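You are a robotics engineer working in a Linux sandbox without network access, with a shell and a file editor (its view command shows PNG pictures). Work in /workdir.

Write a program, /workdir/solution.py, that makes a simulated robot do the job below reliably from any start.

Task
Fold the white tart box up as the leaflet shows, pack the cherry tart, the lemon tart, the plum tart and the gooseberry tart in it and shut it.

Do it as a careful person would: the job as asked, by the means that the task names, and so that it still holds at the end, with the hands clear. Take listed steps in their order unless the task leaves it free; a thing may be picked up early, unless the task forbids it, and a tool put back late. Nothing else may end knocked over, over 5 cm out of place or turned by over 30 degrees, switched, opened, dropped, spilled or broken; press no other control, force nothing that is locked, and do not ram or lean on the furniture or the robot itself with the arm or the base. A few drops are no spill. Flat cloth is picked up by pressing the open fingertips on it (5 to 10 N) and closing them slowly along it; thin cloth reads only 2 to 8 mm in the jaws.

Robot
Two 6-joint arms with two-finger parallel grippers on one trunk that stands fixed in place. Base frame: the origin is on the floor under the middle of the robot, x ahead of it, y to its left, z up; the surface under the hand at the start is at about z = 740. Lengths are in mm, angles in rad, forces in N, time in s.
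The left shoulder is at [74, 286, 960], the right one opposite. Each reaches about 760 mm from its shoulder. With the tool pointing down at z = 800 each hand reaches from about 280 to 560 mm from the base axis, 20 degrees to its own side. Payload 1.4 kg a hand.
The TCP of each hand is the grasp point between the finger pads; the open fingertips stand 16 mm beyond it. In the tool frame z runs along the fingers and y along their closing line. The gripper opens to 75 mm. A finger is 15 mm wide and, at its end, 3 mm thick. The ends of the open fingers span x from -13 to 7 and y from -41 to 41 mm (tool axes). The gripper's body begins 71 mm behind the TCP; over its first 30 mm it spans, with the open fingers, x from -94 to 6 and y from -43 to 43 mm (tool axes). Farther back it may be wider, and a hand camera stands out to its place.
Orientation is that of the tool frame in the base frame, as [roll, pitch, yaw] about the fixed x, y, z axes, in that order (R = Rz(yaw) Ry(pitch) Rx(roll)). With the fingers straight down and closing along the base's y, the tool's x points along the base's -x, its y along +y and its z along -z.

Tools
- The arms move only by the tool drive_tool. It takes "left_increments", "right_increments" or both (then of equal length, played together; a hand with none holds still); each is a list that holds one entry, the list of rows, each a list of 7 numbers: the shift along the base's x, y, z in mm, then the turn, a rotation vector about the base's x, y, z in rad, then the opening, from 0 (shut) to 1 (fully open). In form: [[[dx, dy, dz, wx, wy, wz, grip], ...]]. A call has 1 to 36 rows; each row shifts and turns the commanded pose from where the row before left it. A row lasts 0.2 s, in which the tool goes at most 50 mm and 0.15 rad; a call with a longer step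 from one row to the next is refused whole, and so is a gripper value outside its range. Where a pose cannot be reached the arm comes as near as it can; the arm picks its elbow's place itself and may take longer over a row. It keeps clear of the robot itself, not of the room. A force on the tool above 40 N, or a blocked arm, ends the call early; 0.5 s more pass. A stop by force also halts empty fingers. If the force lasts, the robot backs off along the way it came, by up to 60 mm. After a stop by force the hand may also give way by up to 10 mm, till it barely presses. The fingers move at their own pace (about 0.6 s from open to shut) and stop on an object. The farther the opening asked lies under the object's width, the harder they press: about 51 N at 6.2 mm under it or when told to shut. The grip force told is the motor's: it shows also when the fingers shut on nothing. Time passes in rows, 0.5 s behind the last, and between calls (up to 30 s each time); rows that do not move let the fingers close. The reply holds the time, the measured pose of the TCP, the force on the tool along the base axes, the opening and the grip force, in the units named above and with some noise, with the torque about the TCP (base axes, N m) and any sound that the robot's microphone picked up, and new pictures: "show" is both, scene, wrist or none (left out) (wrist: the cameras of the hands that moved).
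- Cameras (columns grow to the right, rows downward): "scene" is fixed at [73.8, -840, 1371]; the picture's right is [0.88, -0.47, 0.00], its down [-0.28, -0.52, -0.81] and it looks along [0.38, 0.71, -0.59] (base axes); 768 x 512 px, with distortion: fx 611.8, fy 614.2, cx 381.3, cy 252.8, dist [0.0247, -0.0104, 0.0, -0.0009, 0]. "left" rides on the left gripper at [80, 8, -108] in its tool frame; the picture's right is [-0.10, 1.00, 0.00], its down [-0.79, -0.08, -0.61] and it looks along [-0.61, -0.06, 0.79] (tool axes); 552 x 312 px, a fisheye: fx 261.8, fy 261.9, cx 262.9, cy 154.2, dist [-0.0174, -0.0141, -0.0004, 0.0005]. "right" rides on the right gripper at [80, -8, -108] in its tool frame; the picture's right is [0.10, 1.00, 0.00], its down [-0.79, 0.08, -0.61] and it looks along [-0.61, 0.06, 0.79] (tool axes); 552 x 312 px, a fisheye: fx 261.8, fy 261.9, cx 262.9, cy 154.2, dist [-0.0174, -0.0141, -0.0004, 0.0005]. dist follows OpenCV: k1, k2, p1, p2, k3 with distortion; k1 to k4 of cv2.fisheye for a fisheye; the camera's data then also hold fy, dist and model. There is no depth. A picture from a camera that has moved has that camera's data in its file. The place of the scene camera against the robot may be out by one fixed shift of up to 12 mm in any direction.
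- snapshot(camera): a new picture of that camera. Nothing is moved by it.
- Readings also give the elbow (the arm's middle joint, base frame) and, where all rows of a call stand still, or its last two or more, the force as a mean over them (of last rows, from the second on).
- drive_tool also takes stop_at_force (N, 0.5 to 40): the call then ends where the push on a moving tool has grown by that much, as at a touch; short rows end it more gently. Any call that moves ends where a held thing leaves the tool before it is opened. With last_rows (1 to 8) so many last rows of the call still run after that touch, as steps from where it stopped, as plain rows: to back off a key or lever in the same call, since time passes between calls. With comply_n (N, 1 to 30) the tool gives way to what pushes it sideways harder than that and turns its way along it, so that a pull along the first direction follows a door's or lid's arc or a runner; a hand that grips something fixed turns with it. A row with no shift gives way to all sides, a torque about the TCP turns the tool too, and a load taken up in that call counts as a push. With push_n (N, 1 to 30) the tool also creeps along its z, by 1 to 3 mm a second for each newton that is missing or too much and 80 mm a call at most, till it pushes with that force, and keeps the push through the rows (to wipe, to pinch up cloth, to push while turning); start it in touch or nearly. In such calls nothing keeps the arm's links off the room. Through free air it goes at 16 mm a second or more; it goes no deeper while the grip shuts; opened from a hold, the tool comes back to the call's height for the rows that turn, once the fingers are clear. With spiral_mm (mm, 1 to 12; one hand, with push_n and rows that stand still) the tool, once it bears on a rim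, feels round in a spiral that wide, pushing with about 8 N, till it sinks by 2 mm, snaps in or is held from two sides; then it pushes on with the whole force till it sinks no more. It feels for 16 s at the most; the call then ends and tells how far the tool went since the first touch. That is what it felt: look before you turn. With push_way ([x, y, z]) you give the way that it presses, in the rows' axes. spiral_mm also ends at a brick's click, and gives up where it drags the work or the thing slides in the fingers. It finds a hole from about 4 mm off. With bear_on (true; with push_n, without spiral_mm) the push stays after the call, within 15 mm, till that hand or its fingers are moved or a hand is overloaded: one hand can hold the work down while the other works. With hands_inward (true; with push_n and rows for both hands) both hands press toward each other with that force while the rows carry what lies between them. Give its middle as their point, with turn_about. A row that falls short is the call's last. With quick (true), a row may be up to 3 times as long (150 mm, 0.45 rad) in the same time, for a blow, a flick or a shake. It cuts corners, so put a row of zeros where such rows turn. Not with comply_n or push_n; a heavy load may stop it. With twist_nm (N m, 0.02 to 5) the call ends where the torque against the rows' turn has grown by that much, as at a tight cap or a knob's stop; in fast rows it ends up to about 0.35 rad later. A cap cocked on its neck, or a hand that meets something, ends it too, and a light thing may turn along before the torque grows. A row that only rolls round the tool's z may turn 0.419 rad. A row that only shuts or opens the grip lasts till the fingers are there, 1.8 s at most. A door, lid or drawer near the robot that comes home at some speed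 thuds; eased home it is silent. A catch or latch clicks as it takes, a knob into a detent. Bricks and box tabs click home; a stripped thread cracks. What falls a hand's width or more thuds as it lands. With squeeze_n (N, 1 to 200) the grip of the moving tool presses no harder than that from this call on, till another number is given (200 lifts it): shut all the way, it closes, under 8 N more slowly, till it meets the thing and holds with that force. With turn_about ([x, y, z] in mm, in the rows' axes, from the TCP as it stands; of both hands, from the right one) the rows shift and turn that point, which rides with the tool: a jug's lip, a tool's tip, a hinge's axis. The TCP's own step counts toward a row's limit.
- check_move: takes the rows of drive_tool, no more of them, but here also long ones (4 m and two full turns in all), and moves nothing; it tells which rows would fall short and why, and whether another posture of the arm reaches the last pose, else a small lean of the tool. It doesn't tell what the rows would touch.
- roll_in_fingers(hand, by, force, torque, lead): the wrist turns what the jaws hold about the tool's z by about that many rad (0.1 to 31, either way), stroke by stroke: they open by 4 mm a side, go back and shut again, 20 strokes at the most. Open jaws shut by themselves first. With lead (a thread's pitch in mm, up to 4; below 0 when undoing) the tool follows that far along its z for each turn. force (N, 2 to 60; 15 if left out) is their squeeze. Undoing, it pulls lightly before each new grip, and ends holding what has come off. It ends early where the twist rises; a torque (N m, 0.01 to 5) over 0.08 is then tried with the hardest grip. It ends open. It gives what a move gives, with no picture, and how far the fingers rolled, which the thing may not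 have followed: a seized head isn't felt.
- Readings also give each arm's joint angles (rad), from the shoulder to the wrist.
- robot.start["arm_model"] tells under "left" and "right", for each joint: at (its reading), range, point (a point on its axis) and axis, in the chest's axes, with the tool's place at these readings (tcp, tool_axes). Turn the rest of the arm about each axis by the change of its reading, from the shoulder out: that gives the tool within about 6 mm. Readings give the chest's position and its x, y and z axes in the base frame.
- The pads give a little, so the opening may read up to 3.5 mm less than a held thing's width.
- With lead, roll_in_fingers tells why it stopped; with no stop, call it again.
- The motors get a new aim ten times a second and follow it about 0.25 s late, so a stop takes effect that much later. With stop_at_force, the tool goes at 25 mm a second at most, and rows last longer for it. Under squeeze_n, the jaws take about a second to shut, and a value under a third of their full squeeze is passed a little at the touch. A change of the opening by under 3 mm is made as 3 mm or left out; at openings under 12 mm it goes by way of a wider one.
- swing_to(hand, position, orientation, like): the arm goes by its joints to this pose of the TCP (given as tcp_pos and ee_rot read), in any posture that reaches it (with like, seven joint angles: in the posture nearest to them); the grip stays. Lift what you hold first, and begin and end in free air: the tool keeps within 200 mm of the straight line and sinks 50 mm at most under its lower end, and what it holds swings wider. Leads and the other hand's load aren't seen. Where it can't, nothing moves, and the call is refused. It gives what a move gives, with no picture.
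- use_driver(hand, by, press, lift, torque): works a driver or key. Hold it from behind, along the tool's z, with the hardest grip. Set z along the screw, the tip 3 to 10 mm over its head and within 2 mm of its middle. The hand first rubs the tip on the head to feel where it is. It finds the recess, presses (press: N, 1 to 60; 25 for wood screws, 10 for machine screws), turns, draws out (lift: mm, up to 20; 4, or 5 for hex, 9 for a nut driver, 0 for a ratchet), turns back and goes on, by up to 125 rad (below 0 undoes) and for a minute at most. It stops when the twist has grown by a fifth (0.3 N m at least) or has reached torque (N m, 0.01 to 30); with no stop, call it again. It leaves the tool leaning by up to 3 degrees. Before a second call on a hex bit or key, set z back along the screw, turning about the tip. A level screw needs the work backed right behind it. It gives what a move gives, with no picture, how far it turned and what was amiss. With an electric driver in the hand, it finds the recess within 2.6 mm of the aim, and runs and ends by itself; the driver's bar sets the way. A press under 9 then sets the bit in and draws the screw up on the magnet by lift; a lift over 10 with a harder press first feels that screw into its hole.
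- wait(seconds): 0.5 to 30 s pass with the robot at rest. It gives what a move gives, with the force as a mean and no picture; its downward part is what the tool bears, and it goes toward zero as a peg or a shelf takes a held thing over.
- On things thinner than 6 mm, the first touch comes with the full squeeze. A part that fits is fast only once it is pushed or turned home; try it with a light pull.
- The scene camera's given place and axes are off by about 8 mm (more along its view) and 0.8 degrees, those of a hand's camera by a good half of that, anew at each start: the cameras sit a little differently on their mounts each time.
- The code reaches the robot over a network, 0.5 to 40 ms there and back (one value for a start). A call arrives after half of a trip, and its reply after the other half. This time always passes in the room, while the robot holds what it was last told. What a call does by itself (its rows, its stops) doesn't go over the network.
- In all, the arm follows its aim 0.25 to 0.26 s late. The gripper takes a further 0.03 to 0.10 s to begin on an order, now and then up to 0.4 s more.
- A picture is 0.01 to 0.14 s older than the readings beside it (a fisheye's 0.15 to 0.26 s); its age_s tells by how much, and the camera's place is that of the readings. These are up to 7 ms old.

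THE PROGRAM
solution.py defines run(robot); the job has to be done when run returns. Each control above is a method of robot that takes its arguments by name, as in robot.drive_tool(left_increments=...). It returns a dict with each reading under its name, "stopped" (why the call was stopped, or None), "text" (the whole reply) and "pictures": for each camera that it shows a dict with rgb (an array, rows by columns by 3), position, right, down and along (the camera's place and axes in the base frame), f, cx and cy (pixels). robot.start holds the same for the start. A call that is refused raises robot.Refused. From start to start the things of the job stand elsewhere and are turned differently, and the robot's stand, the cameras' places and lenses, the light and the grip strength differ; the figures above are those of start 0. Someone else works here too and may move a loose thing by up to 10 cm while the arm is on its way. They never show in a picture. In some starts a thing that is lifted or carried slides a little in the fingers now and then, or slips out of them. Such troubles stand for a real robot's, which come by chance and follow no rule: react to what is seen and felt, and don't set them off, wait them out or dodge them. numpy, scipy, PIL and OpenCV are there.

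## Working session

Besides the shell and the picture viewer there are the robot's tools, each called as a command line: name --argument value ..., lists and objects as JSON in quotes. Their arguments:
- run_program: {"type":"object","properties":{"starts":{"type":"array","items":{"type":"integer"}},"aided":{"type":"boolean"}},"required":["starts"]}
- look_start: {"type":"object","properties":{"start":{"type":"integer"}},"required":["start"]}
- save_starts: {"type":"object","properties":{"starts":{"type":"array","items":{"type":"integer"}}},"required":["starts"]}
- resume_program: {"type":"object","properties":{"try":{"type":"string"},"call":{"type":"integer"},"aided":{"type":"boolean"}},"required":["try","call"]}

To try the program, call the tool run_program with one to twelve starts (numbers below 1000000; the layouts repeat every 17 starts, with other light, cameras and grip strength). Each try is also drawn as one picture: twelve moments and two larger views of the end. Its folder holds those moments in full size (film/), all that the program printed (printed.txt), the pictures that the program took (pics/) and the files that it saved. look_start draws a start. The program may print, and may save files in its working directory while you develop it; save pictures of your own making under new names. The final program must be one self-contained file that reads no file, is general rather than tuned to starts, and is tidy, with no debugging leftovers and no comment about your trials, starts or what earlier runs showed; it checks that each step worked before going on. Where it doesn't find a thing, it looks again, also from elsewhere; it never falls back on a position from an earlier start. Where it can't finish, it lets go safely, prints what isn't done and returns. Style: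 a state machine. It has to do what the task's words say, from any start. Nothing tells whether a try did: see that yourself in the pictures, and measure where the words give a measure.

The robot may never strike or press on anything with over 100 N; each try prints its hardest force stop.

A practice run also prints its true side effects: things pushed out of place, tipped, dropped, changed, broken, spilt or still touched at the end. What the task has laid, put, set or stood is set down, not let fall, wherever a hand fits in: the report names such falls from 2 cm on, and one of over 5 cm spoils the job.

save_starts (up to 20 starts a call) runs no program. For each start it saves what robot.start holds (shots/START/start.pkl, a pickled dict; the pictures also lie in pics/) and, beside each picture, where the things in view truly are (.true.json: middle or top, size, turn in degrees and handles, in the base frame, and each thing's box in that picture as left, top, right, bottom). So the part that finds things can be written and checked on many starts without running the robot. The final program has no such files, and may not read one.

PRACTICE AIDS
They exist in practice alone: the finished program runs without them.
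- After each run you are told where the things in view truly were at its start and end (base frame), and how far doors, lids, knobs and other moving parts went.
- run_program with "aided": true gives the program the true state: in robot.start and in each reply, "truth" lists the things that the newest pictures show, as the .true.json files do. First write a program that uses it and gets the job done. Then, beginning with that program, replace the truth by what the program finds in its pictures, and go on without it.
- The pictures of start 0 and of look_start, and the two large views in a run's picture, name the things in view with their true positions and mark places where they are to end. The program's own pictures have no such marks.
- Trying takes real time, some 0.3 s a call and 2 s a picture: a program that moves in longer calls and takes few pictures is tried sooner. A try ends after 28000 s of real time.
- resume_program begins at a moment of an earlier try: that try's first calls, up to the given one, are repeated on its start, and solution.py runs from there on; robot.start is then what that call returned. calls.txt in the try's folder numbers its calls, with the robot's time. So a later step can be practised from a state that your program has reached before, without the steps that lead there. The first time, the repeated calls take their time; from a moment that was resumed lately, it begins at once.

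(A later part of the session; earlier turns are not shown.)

```bash
cd /workdir/w; cat src/b_see.py
```

```text
# ---------------------------------------------------------------- the carton

CARD = 3.0


def mirrored(half):
    return half + [(-u, v) for u, v in half[::-1]]


def blank():
    """Each panel's parent, the way it points from its crease, and its outline in the flat blank.

    The carton's frame has its origin in the middle of the floor, u across it and v toward the front wall.
    """
    panels = {
        'floor': (None, (0, 0), mirrored([(81.5, -84.8), (81.5, 88.2)])),
        'front': ('floor', (0, 1), mirrored([(81, 88.2), (81, 139.2)])),
        'rim': ('front', (0, 1), mirrored([(80, 139.2), (80, 146.3)])),
        'inner': ('rim', (0, 1), mirrored([(79.5, 146.3), (77, 196.5), (61.5, 196.5), (60, 199.6),
                                           (29.5, 199.6), (28, 196.5)])),
        'back': ('floor', (0, -1), mirrored([(81, -84.8), (81, -135.8)])),
        'lid': ('back', (0, -1), mirrored([(77.5, -135.8), (77.5, -298.8)])),
        'flap': ('lid', (0, -1), mirrored([(73, -298.8), (61.3, -342.3)]))}
    for name, s in (('near', -1), ('far', 1)):
        side = name + ' side'
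        for part, parent, out, outline in (
                (' side', 'floor', (s, 0), [(81.5, 85), (133.6, 85), (133.6, -81.3), (81.5, -81.3)]),
                (' front ear', side, (0, 1), [(84, 85), (84, 145.5), (122.3, 145.5), (132, 126), (132, 85)]),
                (' back ear', side, (0, -1), [(84, -81.3), (84, -139.3), (122, -139.3), (131.7, -119), (131.7, -81.3)]),
                (' wing', 'lid', (s, 0), [(77.5, -292), (121.3, -275.3), (121.3, -189), (110, -168), (101, -156.5),
                                          (92, -147.5), (84, -143.3), (77.5, -141.5)])):
            panels[name + part] = parent, out, [(s * u, v) for u, v in outline]
    return panels


class Panel:
    def __init__(self, name, parent, out, outline):
        self.name, self.index, self.parent = name, INDEX[name], INDEX.get(parent)
        self.outline = np.c_[outline, np.zeros(len(outline))]
        self.out = vec(*out, 0)
        self.hinge = self.outline[0]
        self.axis = np.cross(self.out, Z)
        self.length = ((self.outline - self.hinge) @ self.out).max()
        self.chain = {self.index} | (PANELS[parent].chain if parent else set())

    def holds(self, spots):
        a = self.outline[:, None]
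        b = np.roll(a, -1, 0)
        u, v = spots[:, 0], spots[:, 1]
        cut = a[..., 0] + (v - a[..., 1]) * (b[..., 0] - a[..., 0]) / (b[..., 1] - a[..., 1] + 1e-12)
        return (((a[..., 1] > v) != (b[..., 1] > v)) & (u < cut)).sum(0) % 2 == 1


INDEX = {name: i for i, name in enumerate(blank())}
PANELS = {}
for _name, _spec in blank().items():
    PANELS[_name] = Panel(_name, *_spec)
FOLDS = list(PANELS.values())[1:]
MOVES = np.array([[i in p.chain for i in range(len(PANELS))] for p in PANELS.values()], float)
CUT, CREASE, SLOT = range(3)


def panel_frames(angles):
    """Turn and shift that take each panel from the flat blank to its place at these fold angles."""
    R, t = np.tile(np.eye(3), (len(PANELS), 1, 1)), np.tile(Z * CARD / 2, (len(PANELS), 1))
    for p in FOLDS:
        R[p.index] = R[p.parent] @ turn(p.axis, angles[p.index])
        t[p.index] = t[p.parent] + (R[p.parent] - R[p.index]) @ p.hinge
    return R, t


def edge_marks(step=7.0):
    """Spots along all cuts, creases and slots: panel, kind, place, direction and outward normal."""
    marks = [(0, SLOT, s * u, 82, 0, *X, *Y) for s in (-1, 1) for u in range(33, 58, 6)]
    for p in PANELS.values():
        ends = np.roll(p.outline, -1, 0)
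        sense = np.sign(np.cross(p.outline, ends)[:, 2].sum())
        for a, b in zip(p.outline, ends):
            n = round(np.linalg.norm(b - a) / step)
            for x in (a + (b - a) * (k + 0.5) / n for k in range(n)):
                if not any(c.parent == p.index and abs((x - c.hinge) @ c.out) < 0.1
                           and (x - c.outline[0]) @ (x - c.outline[-1]) < 0 for c in FOLDS):
                    creased = p.parent is not None and abs((x - p.hinge) @ p.out) < 0.1
                    marks.append((p.index, CREASE if creased else CUT, *x, *unit(b - a),
                                  *np.cross(unit(b - a), Z) * sense))
    marks = np.array(marks)
    return marks[:, 0].astype(int), marks[:, 1].astype(int), marks[:, 2:5], marks[:, 5:8], marks[:, 8:]


OWNER, KIND, SPOT, ALONG, OUTWARD = edge_marks()
PARENT = np.array([p.parent or 0 for p in PANELS.values()])[OWNER]


def first_hit(frames, eye, spots):
    """For rays from the eye through the spots: the panel met first (or -1), and how far on, the spot being at 1."""
    depth, who = np.full(len(spots), np.inf), np.full(len(spots), -1)
    for p, R, t in zip(PANELS.values(), *frames):
        e, d = (eye - t) @ R, (spots - eye) @ R
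        k = (np.sign(e[2]) * CARD / 2 - e[2]) / np.where(np.abs(d[:, 2]) < 1e-9, 1e-9, d[:, 2])
        hit = (k > 0) & (k < depth) & p.holds(e + k[:, None] * d)
        depth[hit], who[hit] = k[hit], p.index
    return who, depth


# ---------------------------------------------------------------- pictures

OUTLINE, OVERLAP, GROOVE, BEND, RAW = range(5)
EDGE_NOISE = vec(0.6, 1.2, 1.0, 1.5, 0.8)
FINGER_ENDS = np.array([vec(6, -40, 17), vec(6, 40, 17)])
Edges = namedtuple('Edges', 'mark spot look place across pixel normal worth')


class View:
    """A picture from a hand's fisheye camera; `spheres` wrap what may hide the carton, in the camera's frame."""

    def __init__(self, picture, spheres):
        self.rgb = picture['rgb']
        self.focal, self.centre = vec(picture['f'], picture['fy']), vec(picture['cx'], picture['cy'])
        self.dist = picture['dist']
        log = np.log(cv2.GaussianBlur(self.rgb.astype(np.float32), (0, 0), 0.7) + 4)
        self.tint = log[..., :2] - log[..., 1:]
        lum, warm, red = log.mean(2), self.tint.sum(2), self.tint[..., 0]
        bright = lum > np.percentile(lum, 88)
        lum = lum - np.median(lum[bright])
        warm, red = (a - np.percentile(a[bright], 30) for a in (warm, red))
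        self.light, self.blue = np.exp(lum), np.exp(lum - warm / 2)
        self.card = np.clip((0.52 - warm) / 0.25, 0, 1) * np.clip((lum + 1.35) / 0.3, 0, 1)
        rays = self.rays(np.dstack(np.meshgrid(np.arange(lum.shape[1]), np.arange(lum.shape[0]))))
        covered = lambda more: (rays @ spheres[:, :3].T > np.sqrt(
            ((spheres[:, :3] ** 2).sum(1) - (spheres[:, 3] + more) ** 2).clip(0))).any(2)
        dark = ((lum < -0.6) & covered(14) | (lum < -1.35)) & (warm < 0.3) & (red < 0.4) | covered(-3)
        dark = cv2.morphologyEx(np.uint8(dark), cv2.MORPH_OPEN, np.ones((5, 5)))
        self.hidden = np.float32(cv2.dilate(dark, np.ones((7, 7))))

    def spread(self, angle):
        k, a = self.dist, np.minimum(angle * angle, 2.6)
        return 1 + a * (k[0] + a * (k[1] + a * (k[2] + a * k[3])))

    def project(self, c):
        r = np.hypot(c[..., 0], c[..., 1]) + 1e-9
        angle = np.arctan2(r, c[..., 2])
        return c[..., :2] * (angle * self.spread(angle) / r)[..., None] * self.focal + self.centre

    def rays(self, pixels):
        m = (pixels - self.centre) / self.focal
        angle = r = np.linalg.norm(m, axis=-1, keepdims=True) + 1e-9
        for _ in range(8):
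            angle = r / self.spread(angle)
        return np.concatenate([m * np.sin(angle) / r, np.cos(angle)], -1)

    @staticmethod
    def sample(image, pixels, outside=0):
        grid = np.float32(pixels).reshape(-1, pixels.shape[-2], 2)
        return cv2.remap(np.float32(image), grid, None, cv2.INTER_LINEAR,
                         borderValue=outside).reshape(pixels.shape[:-1])

    def finger_end(self, guess):
        """The pixel of a dark fingertip's end, if it stands against something light."""
        x0, y0 = int(guess[0]) - 30, int(guess[1]) - 32
        patch = cv2.resize(np.float32(self.rgb[y0:y0 + 75, x0:x0 + 60, 0]), None, fx=4, fy=4,
                           interpolation=cv2.INTER_CUBIC)
        dark = np.percentile(patch[-40:], 15)
        level = dark * 1.3 + 5
        for _ in range(2):
            mask = cv2.morphologyEx(np.uint8(patch < level), cv2.MORPH_OPEN, np.ones((5, 5)))
            count, labels, stats, _ = cv2.connectedComponentsWithStats(mask)
            k = 1 + np.argmax(stats[1:, 4]) if count > 1 else 0
            top = stats[k, 1]
            if top < 24:
                return None
            x = np.nonzero(labels[top:top + 8] == k)[1].mean()
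            behind = np.median(patch[top - 20:top - 8, max(int(x) - 10, 0):int(x) + 10])
            level = (dark + behind) / 2
        end = vec(x0 + (x + 0.5) / 4 - 0.5, y0 + top / 4 - 0.5)
        return end if behind > 2 * dark and self.card[int(end[1]) - 5, int(end[0])] > 0.7 else None

    def edges(self, R, eye, angles, in_picture=True):
        """The carton's edges that a camera with axes R at `eye` (both in the carton's frame) should show."""
        frames = panel_frames(angles)
        placed = lambda v: np.einsum('nij,nj->ni', frames[0][OWNER], v)
        dot = lambda a, b: (a * b).sum(1)
        along, outward, face = placed(ALONG), placed(OUTWARD), frames[0][OWNER][:, :, 2]
        place = placed(SPOT) + frames[1][OWNER]
        ray = unit(place - eye)
        across = unit(np.cross(along, ray))
        across *= np.sign(dot(across, outward))[:, None]
        inside = dot(ray, face) < 0
        inside &= (KIND != CREASE) | (dot(ray, frames[0][PARENT][:, :, 2]) < 0)
        corner = (KIND == CREASE) * np.tan(np.radians(angles[OWNER].clip(0, 100)) / 2)
        lip = np.where(inside, CARD / 2, -CARD / 2)[:, None] * (Z - corner[:, None] * OUTWARD)
        place = place + placed(lip)
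        far = np.linalg.norm(place - eye, axis=1)
        depth = first_hit(frames, eye, place - 0.6 * outward)[1]
        seen = (1 - depth) * far < 3 + CARD / np.maximum(np.abs(dot(ray, face)), 0.15)
        step = across * far[:, None] / self.focal[0]
        behind, depth = first_hit(frames, eye, place + 2 * step)
        free = (behind < 0) & (first_hit(frames, eye, place + 5 * step)[0] < 0)
        flat = (np.abs(angles[OWNER]) < 17) | (KIND == SLOT)
        raw = (KIND == CUT) & (-dot(ray, outward) * CARD * self.focal[0] / far > 1.2)
        over_table = place[:, 2] < -260 * ray[:, 2]
        look = np.select([free & over_table, free, raw, KIND == CUT, flat], [OUTLINE, OVERLAP, RAW, OVERLAP, GROOVE], BEND)
        seen &= free | (look != OVERLAP) | ((depth - 1) * far > 6) & (behind >= 0)
        seen &= (look != RAW) | ((depth - 1) * far > 5)
        seen &= np.abs(dot(ray, along)) < 0.95
        pixel = self.project((place - eye) @ R)
        tangent = self.project((place + along - eye) @ R) - pixel
        worth = np.minimum(np.linalg.norm(tangent, axis=1), 1) * np.where(np.abs(dot(ray, face)) < 0.12, 0.3, 1)
        normal = unit(tangent)[:, ::-1] * (-1, 1)
        normal *= np.sign(dot(self.project((place + across - eye) @ R) - pixel, normal))[:, None]
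        if in_picture:
            seen &= self.sample(self.hidden, pixel, 1) < 0.5
        return Edges(*(a[seen] for a in (np.arange(len(seen)), SPOT + lip, look, place, across, pixel, normal, worth)))

    def evidence(self, edges, reach):
        """Up to four offsets across each edge at which the picture shows such an edge, and how clearly."""
        line = edges.pixel[:, None] + np.arange(-reach - 4, reach + 5)[:, None] * edges.normal[:, None]
        aside = (edges.normal[:, ::-1] * (2, -2))[:, None]

        def profile(image, outside=0):
            values = sum(self.sample(image, line + j * aside, outside) for j in (-1, 0, 1)) / 3
            return lambda j: values[:, 4 + j:values.shape[1] - 4 + j]
        light, blue, card, hidden = profile(self.light), profile(self.blue), profile(self.card), profile(self.hidden, 1)
        level = np.maximum(light(-2), light(2)) + 1e-3
        drop = (light(-1) - light(1)) / level
        outline = ((blue(-1) - blue(1)) / (blue(-2) + 1e-3)).clip(0) * (card(-3) - card(3)).clip(0, 1) / 0.15
        overlap = np.maximum(np.abs(drop) * np.maximum(card(-3), card(3)) / 0.06, outline)
        groove = (np.minimum(light(-4), light(4)) - light(0)).clip(0) / level * np.minimum(card(-4), card(4)) / 0.05
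        raw = drop.clip(0) * card(-3) / 0.15
        sign = np.choose(edges.look[:, None], [outline, overlap, groove, np.maximum(overlap, groove), raw])
        sign *= hidden(0) < 0.1
        a, b, c = sign[:, :-2], sign[:, 1:-1], sign[:, 2:]
        peaks = np.where((b > a) & (b >= c), b, 0)
        best = np.argsort(-peaks, 1)[:, :4]
        a, b, c, peaks = (np.take_along_axis(x, best, 1) for x in (a, b, c, peaks))
        offset = best + 1 - reach + 0.5 * (a - c) / np.minimum(a - 2 * b + c, -1e-6)
        return offset.clip(-reach, reach), np.tanh(peaks) ** 2

    def fit(self, R0, eye0, angles0, spread, unsure=()):
        """Fits the camera's turn and shift and the fold angles, whose prior covariance is `spread`.

        Gives the change, the information that the picture holds, the edges and how well each was matched.
        """
        y, prior = np.zeros(len(spread)), np.linalg.inv(spread)
        for reach in (40, 20, 10, 6, 4):
            R, eye, angles = rot(y[:3]) @ R0, eye0 + y[3:6], angles0 + y[6:]
            edges = self.edges(R, eye, angles)
            if len(edges.mark) < 10:
                return 0 * y, 0 * prior, edges, np.zeros(len(edges.mark))
            offset, clarity = self.evidence(edges, reach)
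            clarity[MOVES[OWNER[edges.mark]][:, list(unsure)].any(1)] = 0
            slope = np.stack([((self.project((edges.place + d - eye) @ R) - edges.pixel) * edges.normal).sum(1)
                              for d in np.eye(3) / 10], 1) * 10
            J = np.c_[-np.cross(edges.place - eye, slope), -slope, MOVES[OWNER[edges.mark]]]
            J[:, 6] = 0
            for p, Rp, tp in zip(FOLDS, *(f[1:] for f in panel_frames(angles))):
                swing = np.cross(Rp @ p.axis, edges.place - Rp @ p.hinge - tp)
                J[:, 6 + p.index] *= np.radians((swing * slope).sum(1))
            step, doubt = np.zeros(len(y)), np.sqrt(np.einsum('ni,ij,nj->n', J, spread, J))
            for width in reach * vec(0.6, 0.45, 0.35, 0.25, 0.2):
                sigma = np.hypot(EDGE_NOISE[edges.look], np.minimum(width, doubt))
                miss = offset - (J @ step)[:, None]
                odds = clarity * np.exp(-0.5 * (miss / sigma[:, None]) ** 2)
                weight = odds.sum(1) / (odds.sum(1) + 0.08) / sigma ** 2 / 3
                miss = (odds * miss).sum(1) / (odds.sum(1) + 1e-9)
                info = J.T @ (J * weight[:, None])
                step = step + np.linalg.solve(info + prior, J.T @ (weight * miss) - prior @ (y + step))
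            y = y + step
        return y, info, edges, (clarity * (np.abs(offset - (J @ step)[:, None]) < 2)).max(1)


# ---------------------------------------------------------------- keeping track

ARM_DOUBT = np.r_[[0.04] * 6, [0.002] * 3, [0.004] * 3, [0.01] * 3, [4.5] * 3]
BOX, ANGLES = 36, 42
GOOD_FIT, FAIR_FIT = 0.5, 0.33


class Tracker:
    """A Kalman filter over the arms' errors, the carton's pose and its fold angles.

    An arm's errors are its joints' offsets, their play, and the turn and shift of its camera on the mount.
    What a step left open waits for the next picture: `ranges` of single folds, and `guesses` at several together.
    """

    def __init__(self, arms, start):
        self.arms = arms
        self.origin, self.R = vec(420, 50, TABLE), np.eye(3)
        self.angles = np.zeros(len(PANELS))
        self.P = np.diag(np.r_[ARM_DOUBT, ARM_DOUBT, [1e-4] * 3, [0.3] * 3, [0.3] * len(PANELS)] ** 2)
        self.ranges, self.guesses = {}, []
        self.last_q = {h: arms[h].q for h in HANDS}
        self.fingers_seen = dict.fromkeys(HANDS, 0)
        self.mount = {}
        for h in HANDS:
            arm, p = arms[h], start['pictures'][h]
            axes = Rotation.from_matrix(np.array([p['right'], p['down'], p['along']]).T).as_matrix()
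            self.mount[h] = arm.axes.T @ axes, arm.axes.T @ (p['position'] - arm.tcp)

    def __getitem__(self, name):
        return self.angles[INDEX[name]]

    @property
    def yaw(self):
        return np.degrees(np.arctan2(self.R[1, 0], self.R[0, 0]))

    def at(self, *spot):
        return self.origin + self.R @ np.hstack(spot)

    def placed(self, name, spot, folds=()):
        """Where a spot of the flat blank lies, and how its panel is turned, with some folds set to other angles."""
        angles = self.angles.copy()
        for fold, angle in dict(folds).items():
            angles[INDEX[fold]] = angle
        R, t = (f[INDEX[name]] for f in panel_frames(angles))
        return self.at(R @ spot + t), self.R @ R

    def outlines(self):
        return [self.origin + (p.outline @ R.T + t) @ self.R.T
                for p, R, t in zip(PANELS.values(), *panel_frames(self.angles))]

    def marks(self):
        R, t = panel_frames(self.angles)
        return self.origin + (np.einsum('nij,nj->ni', R[OWNER], SPOT) + t[OWNER]) @ self.R.T

    def moved(self, shift, twist):
        """The carton as it would lie after a shift and a twist."""
        twin = copy.copy(self)
        twin.origin, twin.R = self.origin + shift, turn(Z, twist) @ self.R
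        return twin

    def gap(self, spheres, skipped):
        """The least distance from a hand's hull to the panels that stand up."""
        least = np.inf
        local = (spheres - self.origin) @ self.R
        for p, R, t in zip(PANELS.values(), *panel_frames(self.angles)):
            if p.name not in skipped and (p.outline @ R[2] + t[2]).max() > 10:
                c = (local - t) @ R
                away = np.linalg.norm(c - c.clip(p.outline.min(0), p.outline.max(0)), axis=-1)
                least = min(least, (away - HULL_RADIUS + 10 * (HULL[:, 5] != 0)).min())
        return least

    def expect(self, name, angle, doubt, between=None):
        i = ANGLES + INDEX[name]
        self.angles[INDEX[name]] = angle
        self.P[i] = self.P[:, i] = 0
        self.P[i, i] = doubt ** 2
        if between:
            self.ranges[name] = between

    def loosen(self, shift=0.0, yaw=0.0, folds=0.0):
        self.P[BOX:, BOX:] += np.diag(np.r_[0, 0, np.radians(yaw), shift, shift, 0, [folds] * len(PANELS)] ** 2)

    def camera_in_tool(self, hand):
        (axes, eye), errors = self.mount[hand], self.arms[hand].errors
        return rot(errors[12:15]) @ axes, eye + errors[15:]

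    def camera(self, hand):
        """The camera's axes and place in the base frame."""
        arm = self.arms[hand]
        tcp, R = arm.forward(arm.true_joints())[:2]
        axes, eye = self.camera_in_tool(hand)
        return R @ axes, tcp + R @ eye

    def local(self, hand):
        axes, eye = self.camera(hand)
        return self.R.T @ axes, self.R.T @ (eye - self.origin)

    def screens(self, hand, tarts):
        """The spheres that wrap both arms and some tarts, as this hand's camera has them before it."""
        axes, eye = self.camera(hand)
        spheres = [np.c_[a.hull(a.true_joints(), a.opening), HULL_RADIUS] for a in self.arms.values()]
        spheres += [np.r_[a.forward(a.true_joints())[0] - 8 * Z, 33] for a in self.arms.values() if a.holding]
        spheres = np.vstack(spheres + [np.r_[foot + 8 * Z, 32] for foot in tarts])
        spheres[:, :3] = (spheres[:, :3] - eye) @ axes
        return spheres[np.linalg.norm(spheres[:, :3], axis=1) > spheres[:, 3] + 45]

    def correct(self, change):
        for k, h in enumerate(HANDS):
            self.arms[h].errors += change[18 * k:18 * k + 18]
        self.R = rot(change[BOX:BOX + 3]) @ self.R
        self.origin = self.origin + change[BOX + 3:ANGLES]
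        self.angles = self.angles + change[ANGLES:]

    def forget_play(self, hand):
        """The play in the joints is drawn anew, the more so the farther the arm has gone."""
        arm, k = self.arms[hand], 18 * HANDS.index(hand)
        play = slice(k + 6, k + 12)
        keep = 0.97 * np.exp(-np.linalg.norm(arm.q - self.last_q[hand]) / 0.8)
        self.last_q[hand] = arm.q
        arm.errors[6:12] *= keep
        self.P[play] *= keep
        self.P[:, play] *= keep
        self.P[play, play] += (1 - keep ** 2) * np.diag(ARM_DOUBT[6:12] ** 2)

    def see_fingers(self, hand, view):
        """Ties the camera to the fingertips, where both show clearly."""
        if self.fingers_seen[hand] >= 3 or self.arms[hand].opening < OPEN - 1:
            return
        axes, eye = self.camera_in_tool(hand)
        show = lambda d: view.project((FINGER_ENDS - eye - d[3:]) @ rot(d[:3]) @ axes).ravel()
        expected = show(np.zeros(6))
        ends = [view.finger_end(p) for p in expected.reshape(2, 2)]
        if any(e is None for e in ends):
            return
        H, k = np.zeros((4, len(self.P))), 18 * HANDS.index(hand)
        H[:, k + 12:k + 18] = np.array([show(d) - expected for d in np.eye(6) / 1000]).T * 1000
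        miss, S = np.ravel(ends) - expected, H @ self.P @ H.T + np.eye(4) * 0.7 ** 2
        if miss @ np.linalg.solve(S, miss) < 16:
            gain = self.P @ H.T @ np.linalg.inv(S)
            self.correct(gain @ miss)
            self.P -= gain @ S @ gain.T
            self.fingers_seen[hand] += 1

    def sensitivity(self, hand):
        """How the camera's pose in the carton's frame, and the fold angles, follow from the state."""
        arm, k = self.arms[hand], 18 * HANDS.index(hand)
        _, R, points, axes = arm.forward(arm.true_joints())
        eye = self.camera(hand)[1]
        H = np.zeros((6 + len(PANELS), len(self.P)))
        H[:6, k:k + 6] = H[:6, k + 6:k + 12] = np.r_[axes.T, np.cross(axes, eye - points).T]
        H[:3, k + 12:k + 15] = H[3:6, k + 15:k + 18] = R
        H[:6, BOX:ANGLES] = -np.eye(6)
        H[3:6, BOX:BOX + 3] = -np.cross(np.eye(3), eye - self.origin).T
        H[:3], H[3:6] = self.R.T @ H[:3], self.R.T @ H[3:6]
        H[6:, ANGLES:] = np.eye(len(PANELS))
        return H

    def scan(self, hand, view):
        """Tries each doubtful fold through its range of angles, and keeps the one that the picture bears out."""
        H = self.sensitivity(hand)
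        R, eye = self.local(hand)
        y = view.fit(R, eye, self.angles, H @ self.P @ H.T, unsure=[INDEX[name] for name in self.ranges])[0]
        R, eye = rot(y[:3]) @ R, eye + y[3:6]
        for name, (low, high) in self.ranges.items():
            i, angles, scores = INDEX[name], self.angles + y[6:], {}
            for angles[i] in np.arange(low, high + 1, 3.0):
                edges = view.edges(R, eye, angles)
                offset, clarity = view.evidence(edges, 6)
                match = (clarity * np.exp(-0.5 * (offset / 2.5) ** 2)).max(1)
                scores[angles[i]] = np.where(edges.look == OUTLINE, match - 0.5, (match - 0.3) / 2).sum()
            self.expect(name, max(scores, key=scores.get), 3)

    def trial(self, hand, view, guess):
        """Fits the carton to a picture; gives the share of its edges that match, and the new state and covariance."""
        for name, (angle, doubt) in guess.items():
            self.expect(name, angle, doubt)
        if self.ranges:
            self.scan(hand, view)
        H = self.sensitivity(hand)
        S = H @ self.P @ H.T
        y, info, edges, matched = view.fit(*self.local(hand), self.angles, S)
        faint = (edges.look != OUTLINE) | (view.sample(view.card, edges.pixel + 4 * edges.normal) > 0.5)
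        worth = edges.worth * np.select([KIND[edges.mark] == SLOT, edges.look == GROOVE, faint], [1.5, 0.15, 0.5], 1)
        ways = [worth * (np.abs(ALONG[edges.mark, k]) > 0.6) for k in (0, 1)]
        gain = self.P @ H.T @ np.linalg.inv(S)
        P = self.P - gain @ (S - np.linalg.inv(np.linalg.inv(S) + info)) @ gain.T
        return min((w @ matched + 1.2) / (w.sum() + 3) for w in ways), self.angles.copy(), gain @ y, (P + P.T) / 2

    def see_carton(self, hand, view, least=GOOD_FIT):
        """Takes in the best fit of the carton to a picture, if it is good enough."""
        before, trials = (self.angles, self.P), []
        for guess in self.guesses or [{}]:
            self.angles, self.P = (a.copy() for a in before)
            trials.append(self.trial(hand, view, guess))
        share, self.angles, change, self.P = max(trials, key=lambda trial: trial[0])
        if share < least:
            self.angles, self.P = before
            return False
        self.correct(change)
        self.ranges, self.guesses = {}, []
        return True

    def search(self, views, reach, twist, step=10.0):
        """Moves the carton to where, within this reach and twist, its outline best parts light from dark."""
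        shifts = np.arange(-reach, reach + 1, step)
        shifts = np.array([vec(u, v, 0) for u in shifts for v in shifts])
        twists = np.arange(-twist, twist + 1, 4.0)
        score = np.zeros((len(twists), len(shifts)))
        for hand, view in views.items():
            R, eye = self.local(hand)
            edges = view.edges(R, eye, self.angles, in_picture=False)
            pick = np.flatnonzero(edges.look == OUTLINE)[::3]
            spots = np.r_[edges.place[pick] - 12 * edges.across[pick], edges.place[pick] + 12 * edges.across[pick]]
            lightness = cv2.blur((2 * view.card - 1) * (1 - view.hidden), (5, 5))
            for row, angle in zip(score, twists):
                seen = view.sample(lightness, view.project(((spots @ turn(Z, angle).T - eye) @ R)[None]
                                                           + (shifts @ R)[:, None]))
                row += np.minimum(seen[:, :len(pick)], -seen[:, len(pick):]).sum(1)
        i, j = np.unravel_index(np.argmax(score), score.shape)
        self.origin, self.R = self.at(shifts[j]), self.R @ turn(Z, twists[i])
        self.loosen(shift=10, yaw=3)
```

```bash
cd /workdir/w; cat src/b_table.py src/e_job.py; cat harness.py
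```

```text
# ---------------------------------------------------------------- the table and the tarts

# Tints are the logarithms of red over green and of green over blue. These are taken from the table's wood.
PASTRY = vec(0.01, 0.2)
FILLINGS = {'cherry': vec(1.2, -0.3), 'lemon': vec(-0.15, 1.0), 'plum': vec(0.45, -0.75), 'gooseberry': vec(-0.43, 0.72)}
TART_RADIUS, TART_HEIGHT, FILLING_HEIGHT = 26.5, 20.0, 17.5
CELL = 6.0


def grid(xs, ys, z):
    return np.dstack([*np.meshgrid(xs, ys, indexing='ij'), np.full((len(xs), len(ys)), z)])


def ring(inner, outer, step):
    side = np.arange(-round(30 / step), round(30 / step) + 1) * step
    r = np.hypot(side, side[:, None])
    weight = np.clip((np.minimum(r - inner, outer - r)) / step + 0.5, 0, 1)
    return np.float32(weight / weight.sum())


class Table:
    """What the cameras have shown of the table: bare wood, white things beside the carton, and the tarts' feet."""

    def __init__(self, box):
        self.box = box
        self.cells = grid(np.arange(170, 830, CELL), np.arange(-660, 661, CELL), TABLE)
        self.seen, self.bare, self.white = np.zeros((3, *self.cells.shape[:2]), bool)
        self.wood = {}
        self.tarts, self.packed = {}, {}

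    def in_slots(self):
        return {name: self.box.at(spot) for name, spot in self.packed.items()}

    def feet(self):
        """The feet of all tarts whose place is known, loose or packed."""
        return {**self.tarts, **self.in_slots()}

    def tint(self, hand, view):
        if hand not in self.wood:
            self.wood[hand] = np.median(view.tint[(view.card < 0.05) & (view.hidden == 0)], 0)
        return view.tint - self.wood[hand]

    def pixels(self, hand, view, spots):
        axes, eye = self.box.camera(hand)
        return view.project((spots - eye) @ axes)

    def chart(self, hand, view):
        pixels, tint = self.pixels(hand, view, self.cells), self.tint(hand, view)
        clear = view.sample(view.hidden, pixels, 1) < 0.1
        red, yellow = (view.sample(cv2.blur(tint[..., k], (3, 3)), pixels) for k in (0, 1))
        carton = np.zeros(clear.shape, np.uint8)
        for outline in self.box.outlines():
            cv2.fillConvexPoly(carton, np.int32((outline - self.cells[0, 0])[:, 1::-1] / CELL + 0.5), 1)
        clear &= cv2.dilate(carton, np.ones((7, 7))) == 0
        self.seen |= clear
        self.bare |= clear & (np.abs(red - 0.8 * yellow) < 0.2) & (red + yellow > -0.4)
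        self.white |= cv2.morphologyEx(np.uint8(clear & (view.sample(view.card, pixels) > 0.7)),
                                       cv2.MORPH_OPEN, np.ones((3, 3))) > 0

    def near_edge(self):
        middle = np.abs(self.cells[0, :, 1]) < 420
        seen, bare = self.seen[:, middle].sum(1), self.bare[:, middle].sum(1)
        x = self.cells[:, 0, 0]
        return x[(bare < 0.5 * seen) & (seen > 25) & (x < 420)].max(initial=x[0])

    def from_leaflet(self, spots):
        """How far spots are from the leaflet, which leans back from its foot."""
        foot = self.white & ~self.bare & (self.cells[..., 0] > 450) & (np.abs(self.cells[..., 1]) < 450)
        away = cv2.distanceTransform(np.uint8(~foot), cv2.DIST_L2, 5) * CELL
        below = (spots - self.cells[0, 0]) @ np.array([[0, 1], [1, 0], [0, -0.4]]) / CELL
        return View.sample(away, below.reshape(1, -1, 2), 500).reshape(spots.shape[:-1])

    def free_spots(self, margin):
        bare = cv2.morphologyEx(np.uint8(self.bare), cv2.MORPH_CLOSE, np.ones((11, 11))) & ~self.white
        bare[self.cells[..., 0] <= self.near_edge()] = 0
        return self.cells[cv2.distanceTransform(np.pad(bare, 1), cv2.DIST_L2, 5)[1:-1, 1:-1] * CELL > margin]

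    def match(self, hand, view, name, around, reach):
        """The foot of the best likeness of a tart within reach of a place and at its height, and how good it is."""
        step = 1.5 if reach < 200 else 2.5
        side = np.arange(-reach - 30, reach + 31, step)
        spots = grid(around[0] + side, around[1] + side, around[2] + FILLING_HEIGHT)
        pixels, tint = self.pixels(hand, view, spots), self.tint(hand, view) - PASTRY
        colour = FILLINGS[name] - PASTRY
        along, aside = (tint @ (c / (colour @ colour)) for c in (colour, colour[::-1] * (1, -1)))
        nearest = tint @ unit(colour) >= np.max([tint @ unit(c - PASTRY) for c in FILLINGS.values()], 0)
        filling = view.sample(nearest * np.clip((along - 1.2 * np.abs(aside) - 0.15) / 0.45, 0, 1), pixels)
        pastry = view.sample((np.abs(tint[..., 0]) < 0.25) & (tint[..., 1] > -0.3), pixels)
        mean = lambda image, *radii: cv2.filter2D(image, -1, ring(*radii, step), borderType=cv2.BORDER_CONSTANT)
        score = ((mean(filling, 11, 20) - mean(filling, 20.5, 29) - 0.3 * mean(filling, -9, 4))
                 * (2 * mean(pastry, 21.5, 25)).clip(0, 1))
        best = np.unravel_index(np.argmax(score), score.shape)
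        return spots[best] - FILLING_HEIGHT * Z, score[best]


# ---------------------------------------------------------------- planning and looking

def gap(a, b):
    """The least distance between the hulls of the two arms, each in several postures."""
    return (cdist(a.reshape(-1, 3), b.reshape(-1, 3))
            - np.tile(HULL_RADIUS, len(a))[:, None] - np.tile(HULL_RADIUS, len(b))).min()


TRAVEL_HEIGHTS = (110, 165, 220, 275)
CARTON_LOOKOUTS = ((400, 190), (340, 230), (440, 170))
TABLE_LOOKOUTS = ((350, 200, -10, -20), (450, 380, 0, 20), (400, 230, -10, 0), (350, 420, 15, -20), (380, 300, -25, 10))


class Worker(Rig):
    """Chooses among plans, travels between them, and looks for the carton and the tarts."""

    def __init__(self, robot):
        super().__init__(robot)
        self.carton_seen = False
        self.cramped = False
        self.unmoved = False
        self.rounds = 0

    def clearance(self, arm, hulls, touched=(), tart=None):
        """The least distance from an arm in these postures to the robot, the leaflet, the tarts and the carton."""
        x, y, z = np.moveaxis(hulls, -1, 0)
        beyond = lambda *parts: np.linalg.norm(np.maximum(parts, 0), axis=0)
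        gaps = [beyond(x - 155, np.abs(z - 850) - 15), self.table.from_leaflet(hulls) + 15,
                beyond(np.hypot(x - arm.root[0], y - arm.root[1]) - 62, 860 - z) + 99 * (HULL_LINK > 0),
                z - TABLE + 99 * (HULL[:, 5] != 0) + 8]
        gaps += [beyond(np.hypot(x - foot[0], y - foot[1]) - TART_RADIUS, z - foot[2] - TART_HEIGHT) + 6
                 for name, foot in self.table.feet().items() if name != tart]
        return min((np.array(gaps) - HULL_RADIUS).min(), self.box.gap(hulls, touched))

    def room(self, plan):
        """The least margin, roughly in mm, that a plan keeps to the arm's limits and to what is around."""
        arm, least, hulls, told = self.arms[plan.hand], 40, [], []
        for way in plan.ways():
            q, torque, room = arm.solve(way)
            least = min(least, room)
            if least < 0:
                return least
            hulls.append(arm.hull(q, way.opening))
            told += [arm.hull(q + torque / SERVO, way.opening)] if torque.any() else []
        plan.hulls = np.array(hulls + told)
        plate = np.hypot(np.maximum(plan.hulls[..., 0] - 155, 0), np.maximum(np.abs(plan.hulls[..., 2] - 850) - 15, 0))
        return min(least, (plate - HULL_RADIUS).min(),
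                   self.clearance(arm, np.array(hulls), plan.touched, getattr(plan, 'tart', None)))

    def ranked(self, plans):
        return sorted((x for x in ((self.room(p), p) for p in plans) if x[0] > 0), key=lambda x: -x[0])

    def accept(self, options, enough):
        """The best option of the first group that has one with room enough, or else the best of all."""
        most, best = 0, None
        for group in options:
            most, best = max([(most, best)] + list(group), key=lambda x: x[0])
            if most > enough:
                break
        if not best:
            self.cramped = True
            raise Upset
        return best

    def choose(self, groups, enough=12):
        return self.accept((self.ranked(group) for group in groups), enough)

    def choose_pair(self, helpers, groups, enough=12):
        """Plans for a helping hand and a working hand that leave room for each other."""
        helping = functools.cache(lambda hand: self.ranked(helpers(hand)))
        return self.accept(([(min(room, spare, gap(helper.hulls, plan.hulls)), (helper, plan))
                             for room, plan in self.ranked(group)[:6] for spare, helper in helping(other(plan.hand))]
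                            for group in groups), enough)

    def above(self, hand, way, height):
        """The way point lifted to a height, and drawn back as far as the arm needs for that."""
        way = way._replace(at=way.at + Z * max(0, TABLE + height - way.at[2]), force=np.zeros(3))
        inward = unit((self.arms[hand].root - way.at) * (1, 1, 0))
        for back, lean in sorted(itertools.product(range(0, 130, 10), range(0, 41, 4)), key=lambda x: x[0] + 3 * x[1]):
            drawn = way._replace(at=way.at + back * inward, R=turn(np.cross(Z, inward), lean) @ way.R)
            if self.arms[hand].solve(drawn)[2] > 6:
                return drawn
        return way

    def passage(self, hand, start, goal):
        """The two ends of a swing that is high enough to clear the carton."""
        arm, options = self.arms[hand], []
        for height in TRAVEL_HEIGHTS:
            ends = [self.above(hand, way, height) for way in (start, goal)]
            hulls = [arm.hull(q, OPEN) for q in np.linspace(*(arm.solve(way)[0] for way in ends), 14)]
            options.append((self.box.gap(np.array(hulls), ()), ends))
            if options[-1][0] > 32:
                break
        return max(options, key=lambda x: x[0])[1]

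    def go(self, goals):
        now = {h: self.arms[h].here(goals[h].point) for h in goals}
        if any(np.linalg.norm(now[h].at - g.at) > 45 or np.linalg.norm(rotvec(now[h].R @ g.R.T)) > 0.5
               for h, g in goals.items()):
            ends = {h: self.passage(h, now[h], g) for h, g in goals.items()}
            self.follow({h: [ends[h][0]] for h in goals})
            self.swing({h: ends[h][1] for h in goals})
        self.follow({h: [g, g] for h, g in goals.items()})

    def park(self, hand):
        arm = self.arms[hand]
        if arm.tcp[2] < 950 or arm.tcp[1] * arm.side < 350:
            self.go({hand: Way(vec(290, 400 * arm.side, 960), ori(0, 10), OPEN)})

    def withdraw(self):
        """Lifts the hands off whatever they are at."""
        self.follow({h: [self.above(h, arm.here(), 110)] for h, arm in self.arms.items()}, squeeze_n=self.squeeze())

    def squeeze(self):
        return TART_SQUEEZE if any(arm.holding for arm in self.arms.values()) else 200

    def back_off(self, goals):
        """Takes hands that were stopped into free air, and finds out where their commands stand."""
        self.swing(goals)
        self.settle(goals)

    def lookout(self, hand, x, y, yaw, pitch):
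        arm = self.arms[hand]
        for height in (200, 250, 300):
            way = self.above(hand, Way(vec(x, y, TABLE), ori(yaw * arm.side, pitch), OPEN), height)
            if self.box.gap(arm.hull(arm.solve(way)[0], OPEN)[None], ()) > 60:
                break
        return way

    def look(self, hand):
        """Takes a picture and finds the carton in it; upsets the step if it is not about where it was thought to be."""
        box, view = self.box, self.view(hand)
        before, least, self.unmoved = copy.copy(box), FAIR_FIT if self.unmoved else GOOD_FIT, False
        if not box.see_carton(hand, view, least):
            box.search({hand: view}, 70, 16)
            if not box.see_carton(hand, view):
                box.origin, box.R = before.origin, before.R
                self.carton_seen = False
        if not self.carton_seen or np.linalg.norm(box.origin - before.origin) > 30 or abs(box.yaw - before.yaw) > 10:
            raise Upset
        return view

    def survey(self, reach, twist):
        """Finds the carton anew, from high up and with both cameras."""
        box = self.box
        for x, y in CARTON_LOOKOUTS:
            self.go({h: self.lookout(h, x, box.at(0, -60, 0)[1] + y * a.side, -10, 0) for h, a in self.arms.items()})
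            views, before = {h: self.view(h) for h in HANDS}, copy.copy(box)
            box.search(views, reach, twist)
            self.carton_seen = any([box.see_carton(h, views[h]) for h in HANDS])
            if self.carton_seen:
                self.unmoved = np.linalg.norm(box.origin - before.origin) < 8 and abs(box.yaw - before.yaw) < 3
                return
            box.origin, box.R = before.origin, before.R
        raise Trouble('the carton is not to be seen')

    def find_tarts(self, chart=False):
        """Looks over the table from more and more places, until all tarts that are not packed have been seen."""
        table, best = self.table, {}
        wanted = [name for name in FILLINGS if name not in self.table.packed]
        aside, self.rounds = (0, 1, -1)[self.rounds % 3], self.rounds + 1
        for count, (x, y, yaw, pitch) in enumerate(TABLE_LOOKOUTS):
            self.go({h: self.lookout(h, x, (y + 45 * abs(aside)) * a.side, yaw + 20 * aside, pitch)
                     for h, a in self.arms.items()})
            for hand in HANDS:
                view = self.view(hand)
                if chart:
                    table.chart(hand, view)
                for name in wanted:
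                    foot, score = table.match(hand, view, name, vec(480, 0, TABLE), 620)
                    if score > best.get(name, (0.4,))[0]:
                        best[name] = score, foot
            if count >= 2 * chart and len(best) == len(wanted) and min(score for score, _ in best.values()) > 0.65:
                break
        table.tarts = {name: foot for name, (_, foot) in best.items()}

    def spot_tart(self, hand, name):
        """Finds a tart near its known place in a new picture; gives how far it was from there."""
        table, view = self.table, self.view(hand)
        before = table.tarts.pop(name)
        foot, score = table.match(hand, view, name, before, 130)
        if score < 0.45:
            raise Upset
        table.tarts[name] = foot
        return np.linalg.norm(foot - before)

    def in_carton(self, foot):
        return np.abs((foot - self.box.origin) @ self.box.R)[:2].max() < 75

    def count_packed(self, hand, view):
        """Notes which tarts stand in their slots, and where the others in the carton are."""
        for name in FILLINGS:
            foot, score = self.table.match(hand, view, name, self.box.at(0, 0, CARD), 75)
            if score > 0.5 and self.in_carton(foot):
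                spot = (foot - self.box.origin) @ self.box.R
                self.table.packed.pop(name, None)
                self.table.tarts[name] = foot
                if cdist([spot], SLOTS).min() < 9:
                    self.table.packed[name] = spot
                    del self.table.tarts[name]
import sys,os,pickle,time,copy,glob,traceback
sys.path.insert(0,'/workdir/w'); exec(open('/workdir/w/build.py').read())
import sol
from sol import *
np.set_printoptions(suppress=True,precision=1,linewidth=220)
SH={'right side':'near side','left side':'far side','right front ear':'near front ear','left front ear':'far front ear','right back ear':'near back ear','left back ear':'far back ear','front wall':'front','wall top':'rim','inner wall':'inner','back wall':'back','lid':'lid','right lid wing':'near wing','left lid wing':'far wing','lid flap':'flap'}
AB={n:''.join(w[0] for w in n.split()).upper() if ' ' in n else n[:2] for n in PANELS}
LOG=[None]
def log(*a,**k):
    if LOG[0]: print(*a,**k,file=LOG[0],flush=True)
    else: print(*a,**k)
class Tap:
    mute=()
    def __init__(s,robot,n=0):
        s.robot=robot; s.start=robot.start; s.Refused=robot.Refused; s.n=n; s.T={}; s.fresh=set(); s.fake=type(robot).__name__=='Fake'; s.t=0
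        s.f=open('tap.pkl','wb'); s.note('start',{},robot.start)
        if not s.fake: LOG[0]=open('log.txt','w')
    def note(s,name,k,r):
        if r.get('truth'): s.fresh=set()
        for t in r.get('truth') or []:
            n=t['name'].replace('white tart box','').strip() or 'box'; n=SH.get(n,n); s.T[n]=t; s.fresh.add(n)
        pickle.dump((s.n,name,k,{a:b for a,b in r.items() if a!='pictures'}),s.f); s.f.flush(); s.r=r; s.t=r.get('t',s.t)
        ex=[l for l in r.get('text','').split('\n') if l and not l.startswith(('t:','left_','right_','chest','left joints','right joints','pictures','stops so far','stopped in'))]
        if name=='drive_tool' and (ex or r.get('stopped')): log('    #%d >>'%s.n,r.get('stopped') or '',' | '.join(ex)[:200])
    def __getattr__(s,name):
        f=getattr(s.robot,name)
        def call(**k):
            s.n+=1; r=f(**k); s.note(name,k,r); return r
        return call
    def true(s,box=None,tol=0):
        b=s.T.get('box'); o=''
        if b:
            y=(b['yaw'])%360-180; c=np.array(b['centre'][:2])-turn(Z,y)[:2,1]*1.8
            o='(%.0f %.0f y%d%s)'%(*c,y,' tilt%d'%b['tilt'] if b['tilt'] else '')
        if box is not None: o+=' d(%+.0f %+.0f %+.1f)'%(*(box.origin[:2]-c),box.yaw-y) if b else ' est(%.0f %.0f %.1f)'%(*box.origin[:2],box.yaw)
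        last=s.__dict__.setdefault('shown',{})
        for n in list(PANELS)[1:]:
            t=s.T[n]['now'] if n in s.fresh else None; e=box[n] if box is not None else t or 0
            if abs(e-last.get(n,(0,0))[0])>3 or t is not None and (abs(t-last.get(n,(0,0))[1])>3 or abs(t-e)>5) or tol<0 and abs(e)>2:
                o+=' %s=%s'%(AB[n],'?' if t is None else '%.0f'%t)+('/%.0f'%e if box is not None else '')+('!' if t is not None and abs(t-e)>7 else ''); last[n]=e,e if t is None else t
        return o
    def peek(s,box=None,tag=''):
        s.snapshot(camera='scene'); log('    #%d %s'%(s.n,tag),s.true(box))
def save(job,tap):
    if tap.fake: return
    job.robot=None; pickle.dump(job,open('ck_%d.pkl'%tap.n,'wb')); job.robot=tap
def ck(run,n): return pickle.load(open(glob.glob('/workdir/runs/%s*/ck_%d.pkl'%(run,n))[0],'rb'))
def load(run,n,robot):
    job=ck(run,n); job.robot=Tap(robot,n); job.box.tap=None
    if job.robot.fake: robot.adopt(job)
    TAP[0]=job.robot; return job
def fresh(robot):
    TAP[0]=Tap(robot); return Job(TAP[0])
TAP=[None]
def calls(run):
    f=open(glob.glob('/workdir/runs/%s*/tap.pkl'%run)[0],'rb')
    while True:
        try: yield pickle.load(f)
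        except EOFError: return
def wrap(cls,name):
    def deco(f):
        old=getattr(cls,name); setattr(cls,name,lambda s,*a,**k:f(old,s,*a,**k))
    return deco
@wrap(Rig,'view')
def _(old,j,hand):
    v=old(j,hand); t=j.robot
    if not t.fake: pickle.dump((t.n,hand,j.box,t.r['pictures'][hand],dict(t.T),set(t.fresh)),open('look_%d.pkl'%t.n,'wb'))
    return v
SHARES=[]
@wrap(Tracker,'trial')
def _(old,b,*a):
    r=old(b,*a); SHARES.append(r[0]); return r
@wrap(Tracker,'see_carton')
def _(old,b,hand,view,*a):
    SHARES.clear(); r=old(b,hand,view,*a)
    if TAP[0]: log('    #%d %s %s%s'%(TAP[0].n,hand[0],'q' if r else 'FAIL','/'.join('%.2f'%x for x in SHARES)),TAP[0].true(b))
    return r
@wrap(Worker,'accept')
def _(old,j,options,enough):
    seen=[]
    def spy():
        for g in options: g=list(g); seen.extend(g); yield g
    try: r=old(j,spy(),enough)
    except Upset: log('    NO PLAN'); raise
    fmt=lambda p:'%s%s'%(getattr(p,'name',''),tuple(round(x) if isinstance(x,float) else x for x in p.variant))
    log('    room %.0f'%max(x[0] for x in seen),*[fmt(p).replace("'","").replace(', ',',') for p in (r if isinstance(r,tuple) else [r])]); return r
def tarts(j):
    T=j.robot.T; o=''
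    for n,f in j.table.feet().items():
        t=T.get(n+' tart'); o+=' %s%s'%(n[0].upper() if n in j.table.packed else n[0],'(%.0f %.0f)'%tuple(f[:2]))
        if t and n+' tart' in j.robot.fresh:
            o+='d(%+.0f %+.0f)'%tuple(f[:2]-t['centre'][:2])+(' tilt%d'%t['tilt'] if t['tilt'] else '')
            if j.in_carton(f) and 'box' in T: o+='in(%.0f %.0f z%.0f)'%tuple((vec(*t['centre'])-T['box']['centre'])@turn(Z,T['box']['yaw']-180)+(0,1.8,0))
    return o
for nm in ('find_tarts','spot_tart','count_packed'):
    @wrap(Worker,nm)
    def _(old,j,*a,nm=nm,**k):
        try: return old(j,*a,**k)
        finally: log('    #%d %s'%(j.robot.n,nm),tarts(j))
@wrap(Folder,'grip_point')
def _(old,j,hand,view):
    r=old(j,hand,view); log('    grip',r,'w%.1f'%j.arms[hand].opening); return r
STOP=[99]
@wrap(Job,'advance')
def _(old,j):
    if j.stage>=STOP[0]: raise Trouble('dev stop')
    save(j,j.robot); log('#%d t%.0f %s'%(j.robot.n,j.robot.t,j.next_state()[0]))
    if j.stage==1 and not j.tries['raise a side']: log('    goal',j.goal,'edge',j.table.near_edge(),'in way',j.in_the_way(j.goal))
    old(j)
@wrap(Worker,'withdraw')
def _(old,j):
    e=sys.exc_info()
    if e[0]: log('    UPSET in',' < '.join(f.name for f in traceback.extract_tb(e[2])[::-1][:4]))
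    old(j)
def finish(j):
    t=j.robot; save(j,t)
    if not t.fake:
        j.park('right'); j.go({'left':j.lookout('left',*j.box.at(0,70,0)[:2],-30,5)}); t.snapshot(camera='left'); log('END #%d t%.0f'%(t.n,t.t),t.true(j.box,-1)); j.park('left')
def start_no(): return int(os.getcwd().split('start')[-1])
def angles(t,cams=('left',),tag=''):
    for c in cams: t.snapshot(camera=c)
    log('    #%d %s'%(t.n,tag),' '.join('%s=%.0f'%(AB[n],t.T[n]['now']) for n in ('front','rim','inner','near side','far side','near front ear','far front ear') if n in t.fresh))
```

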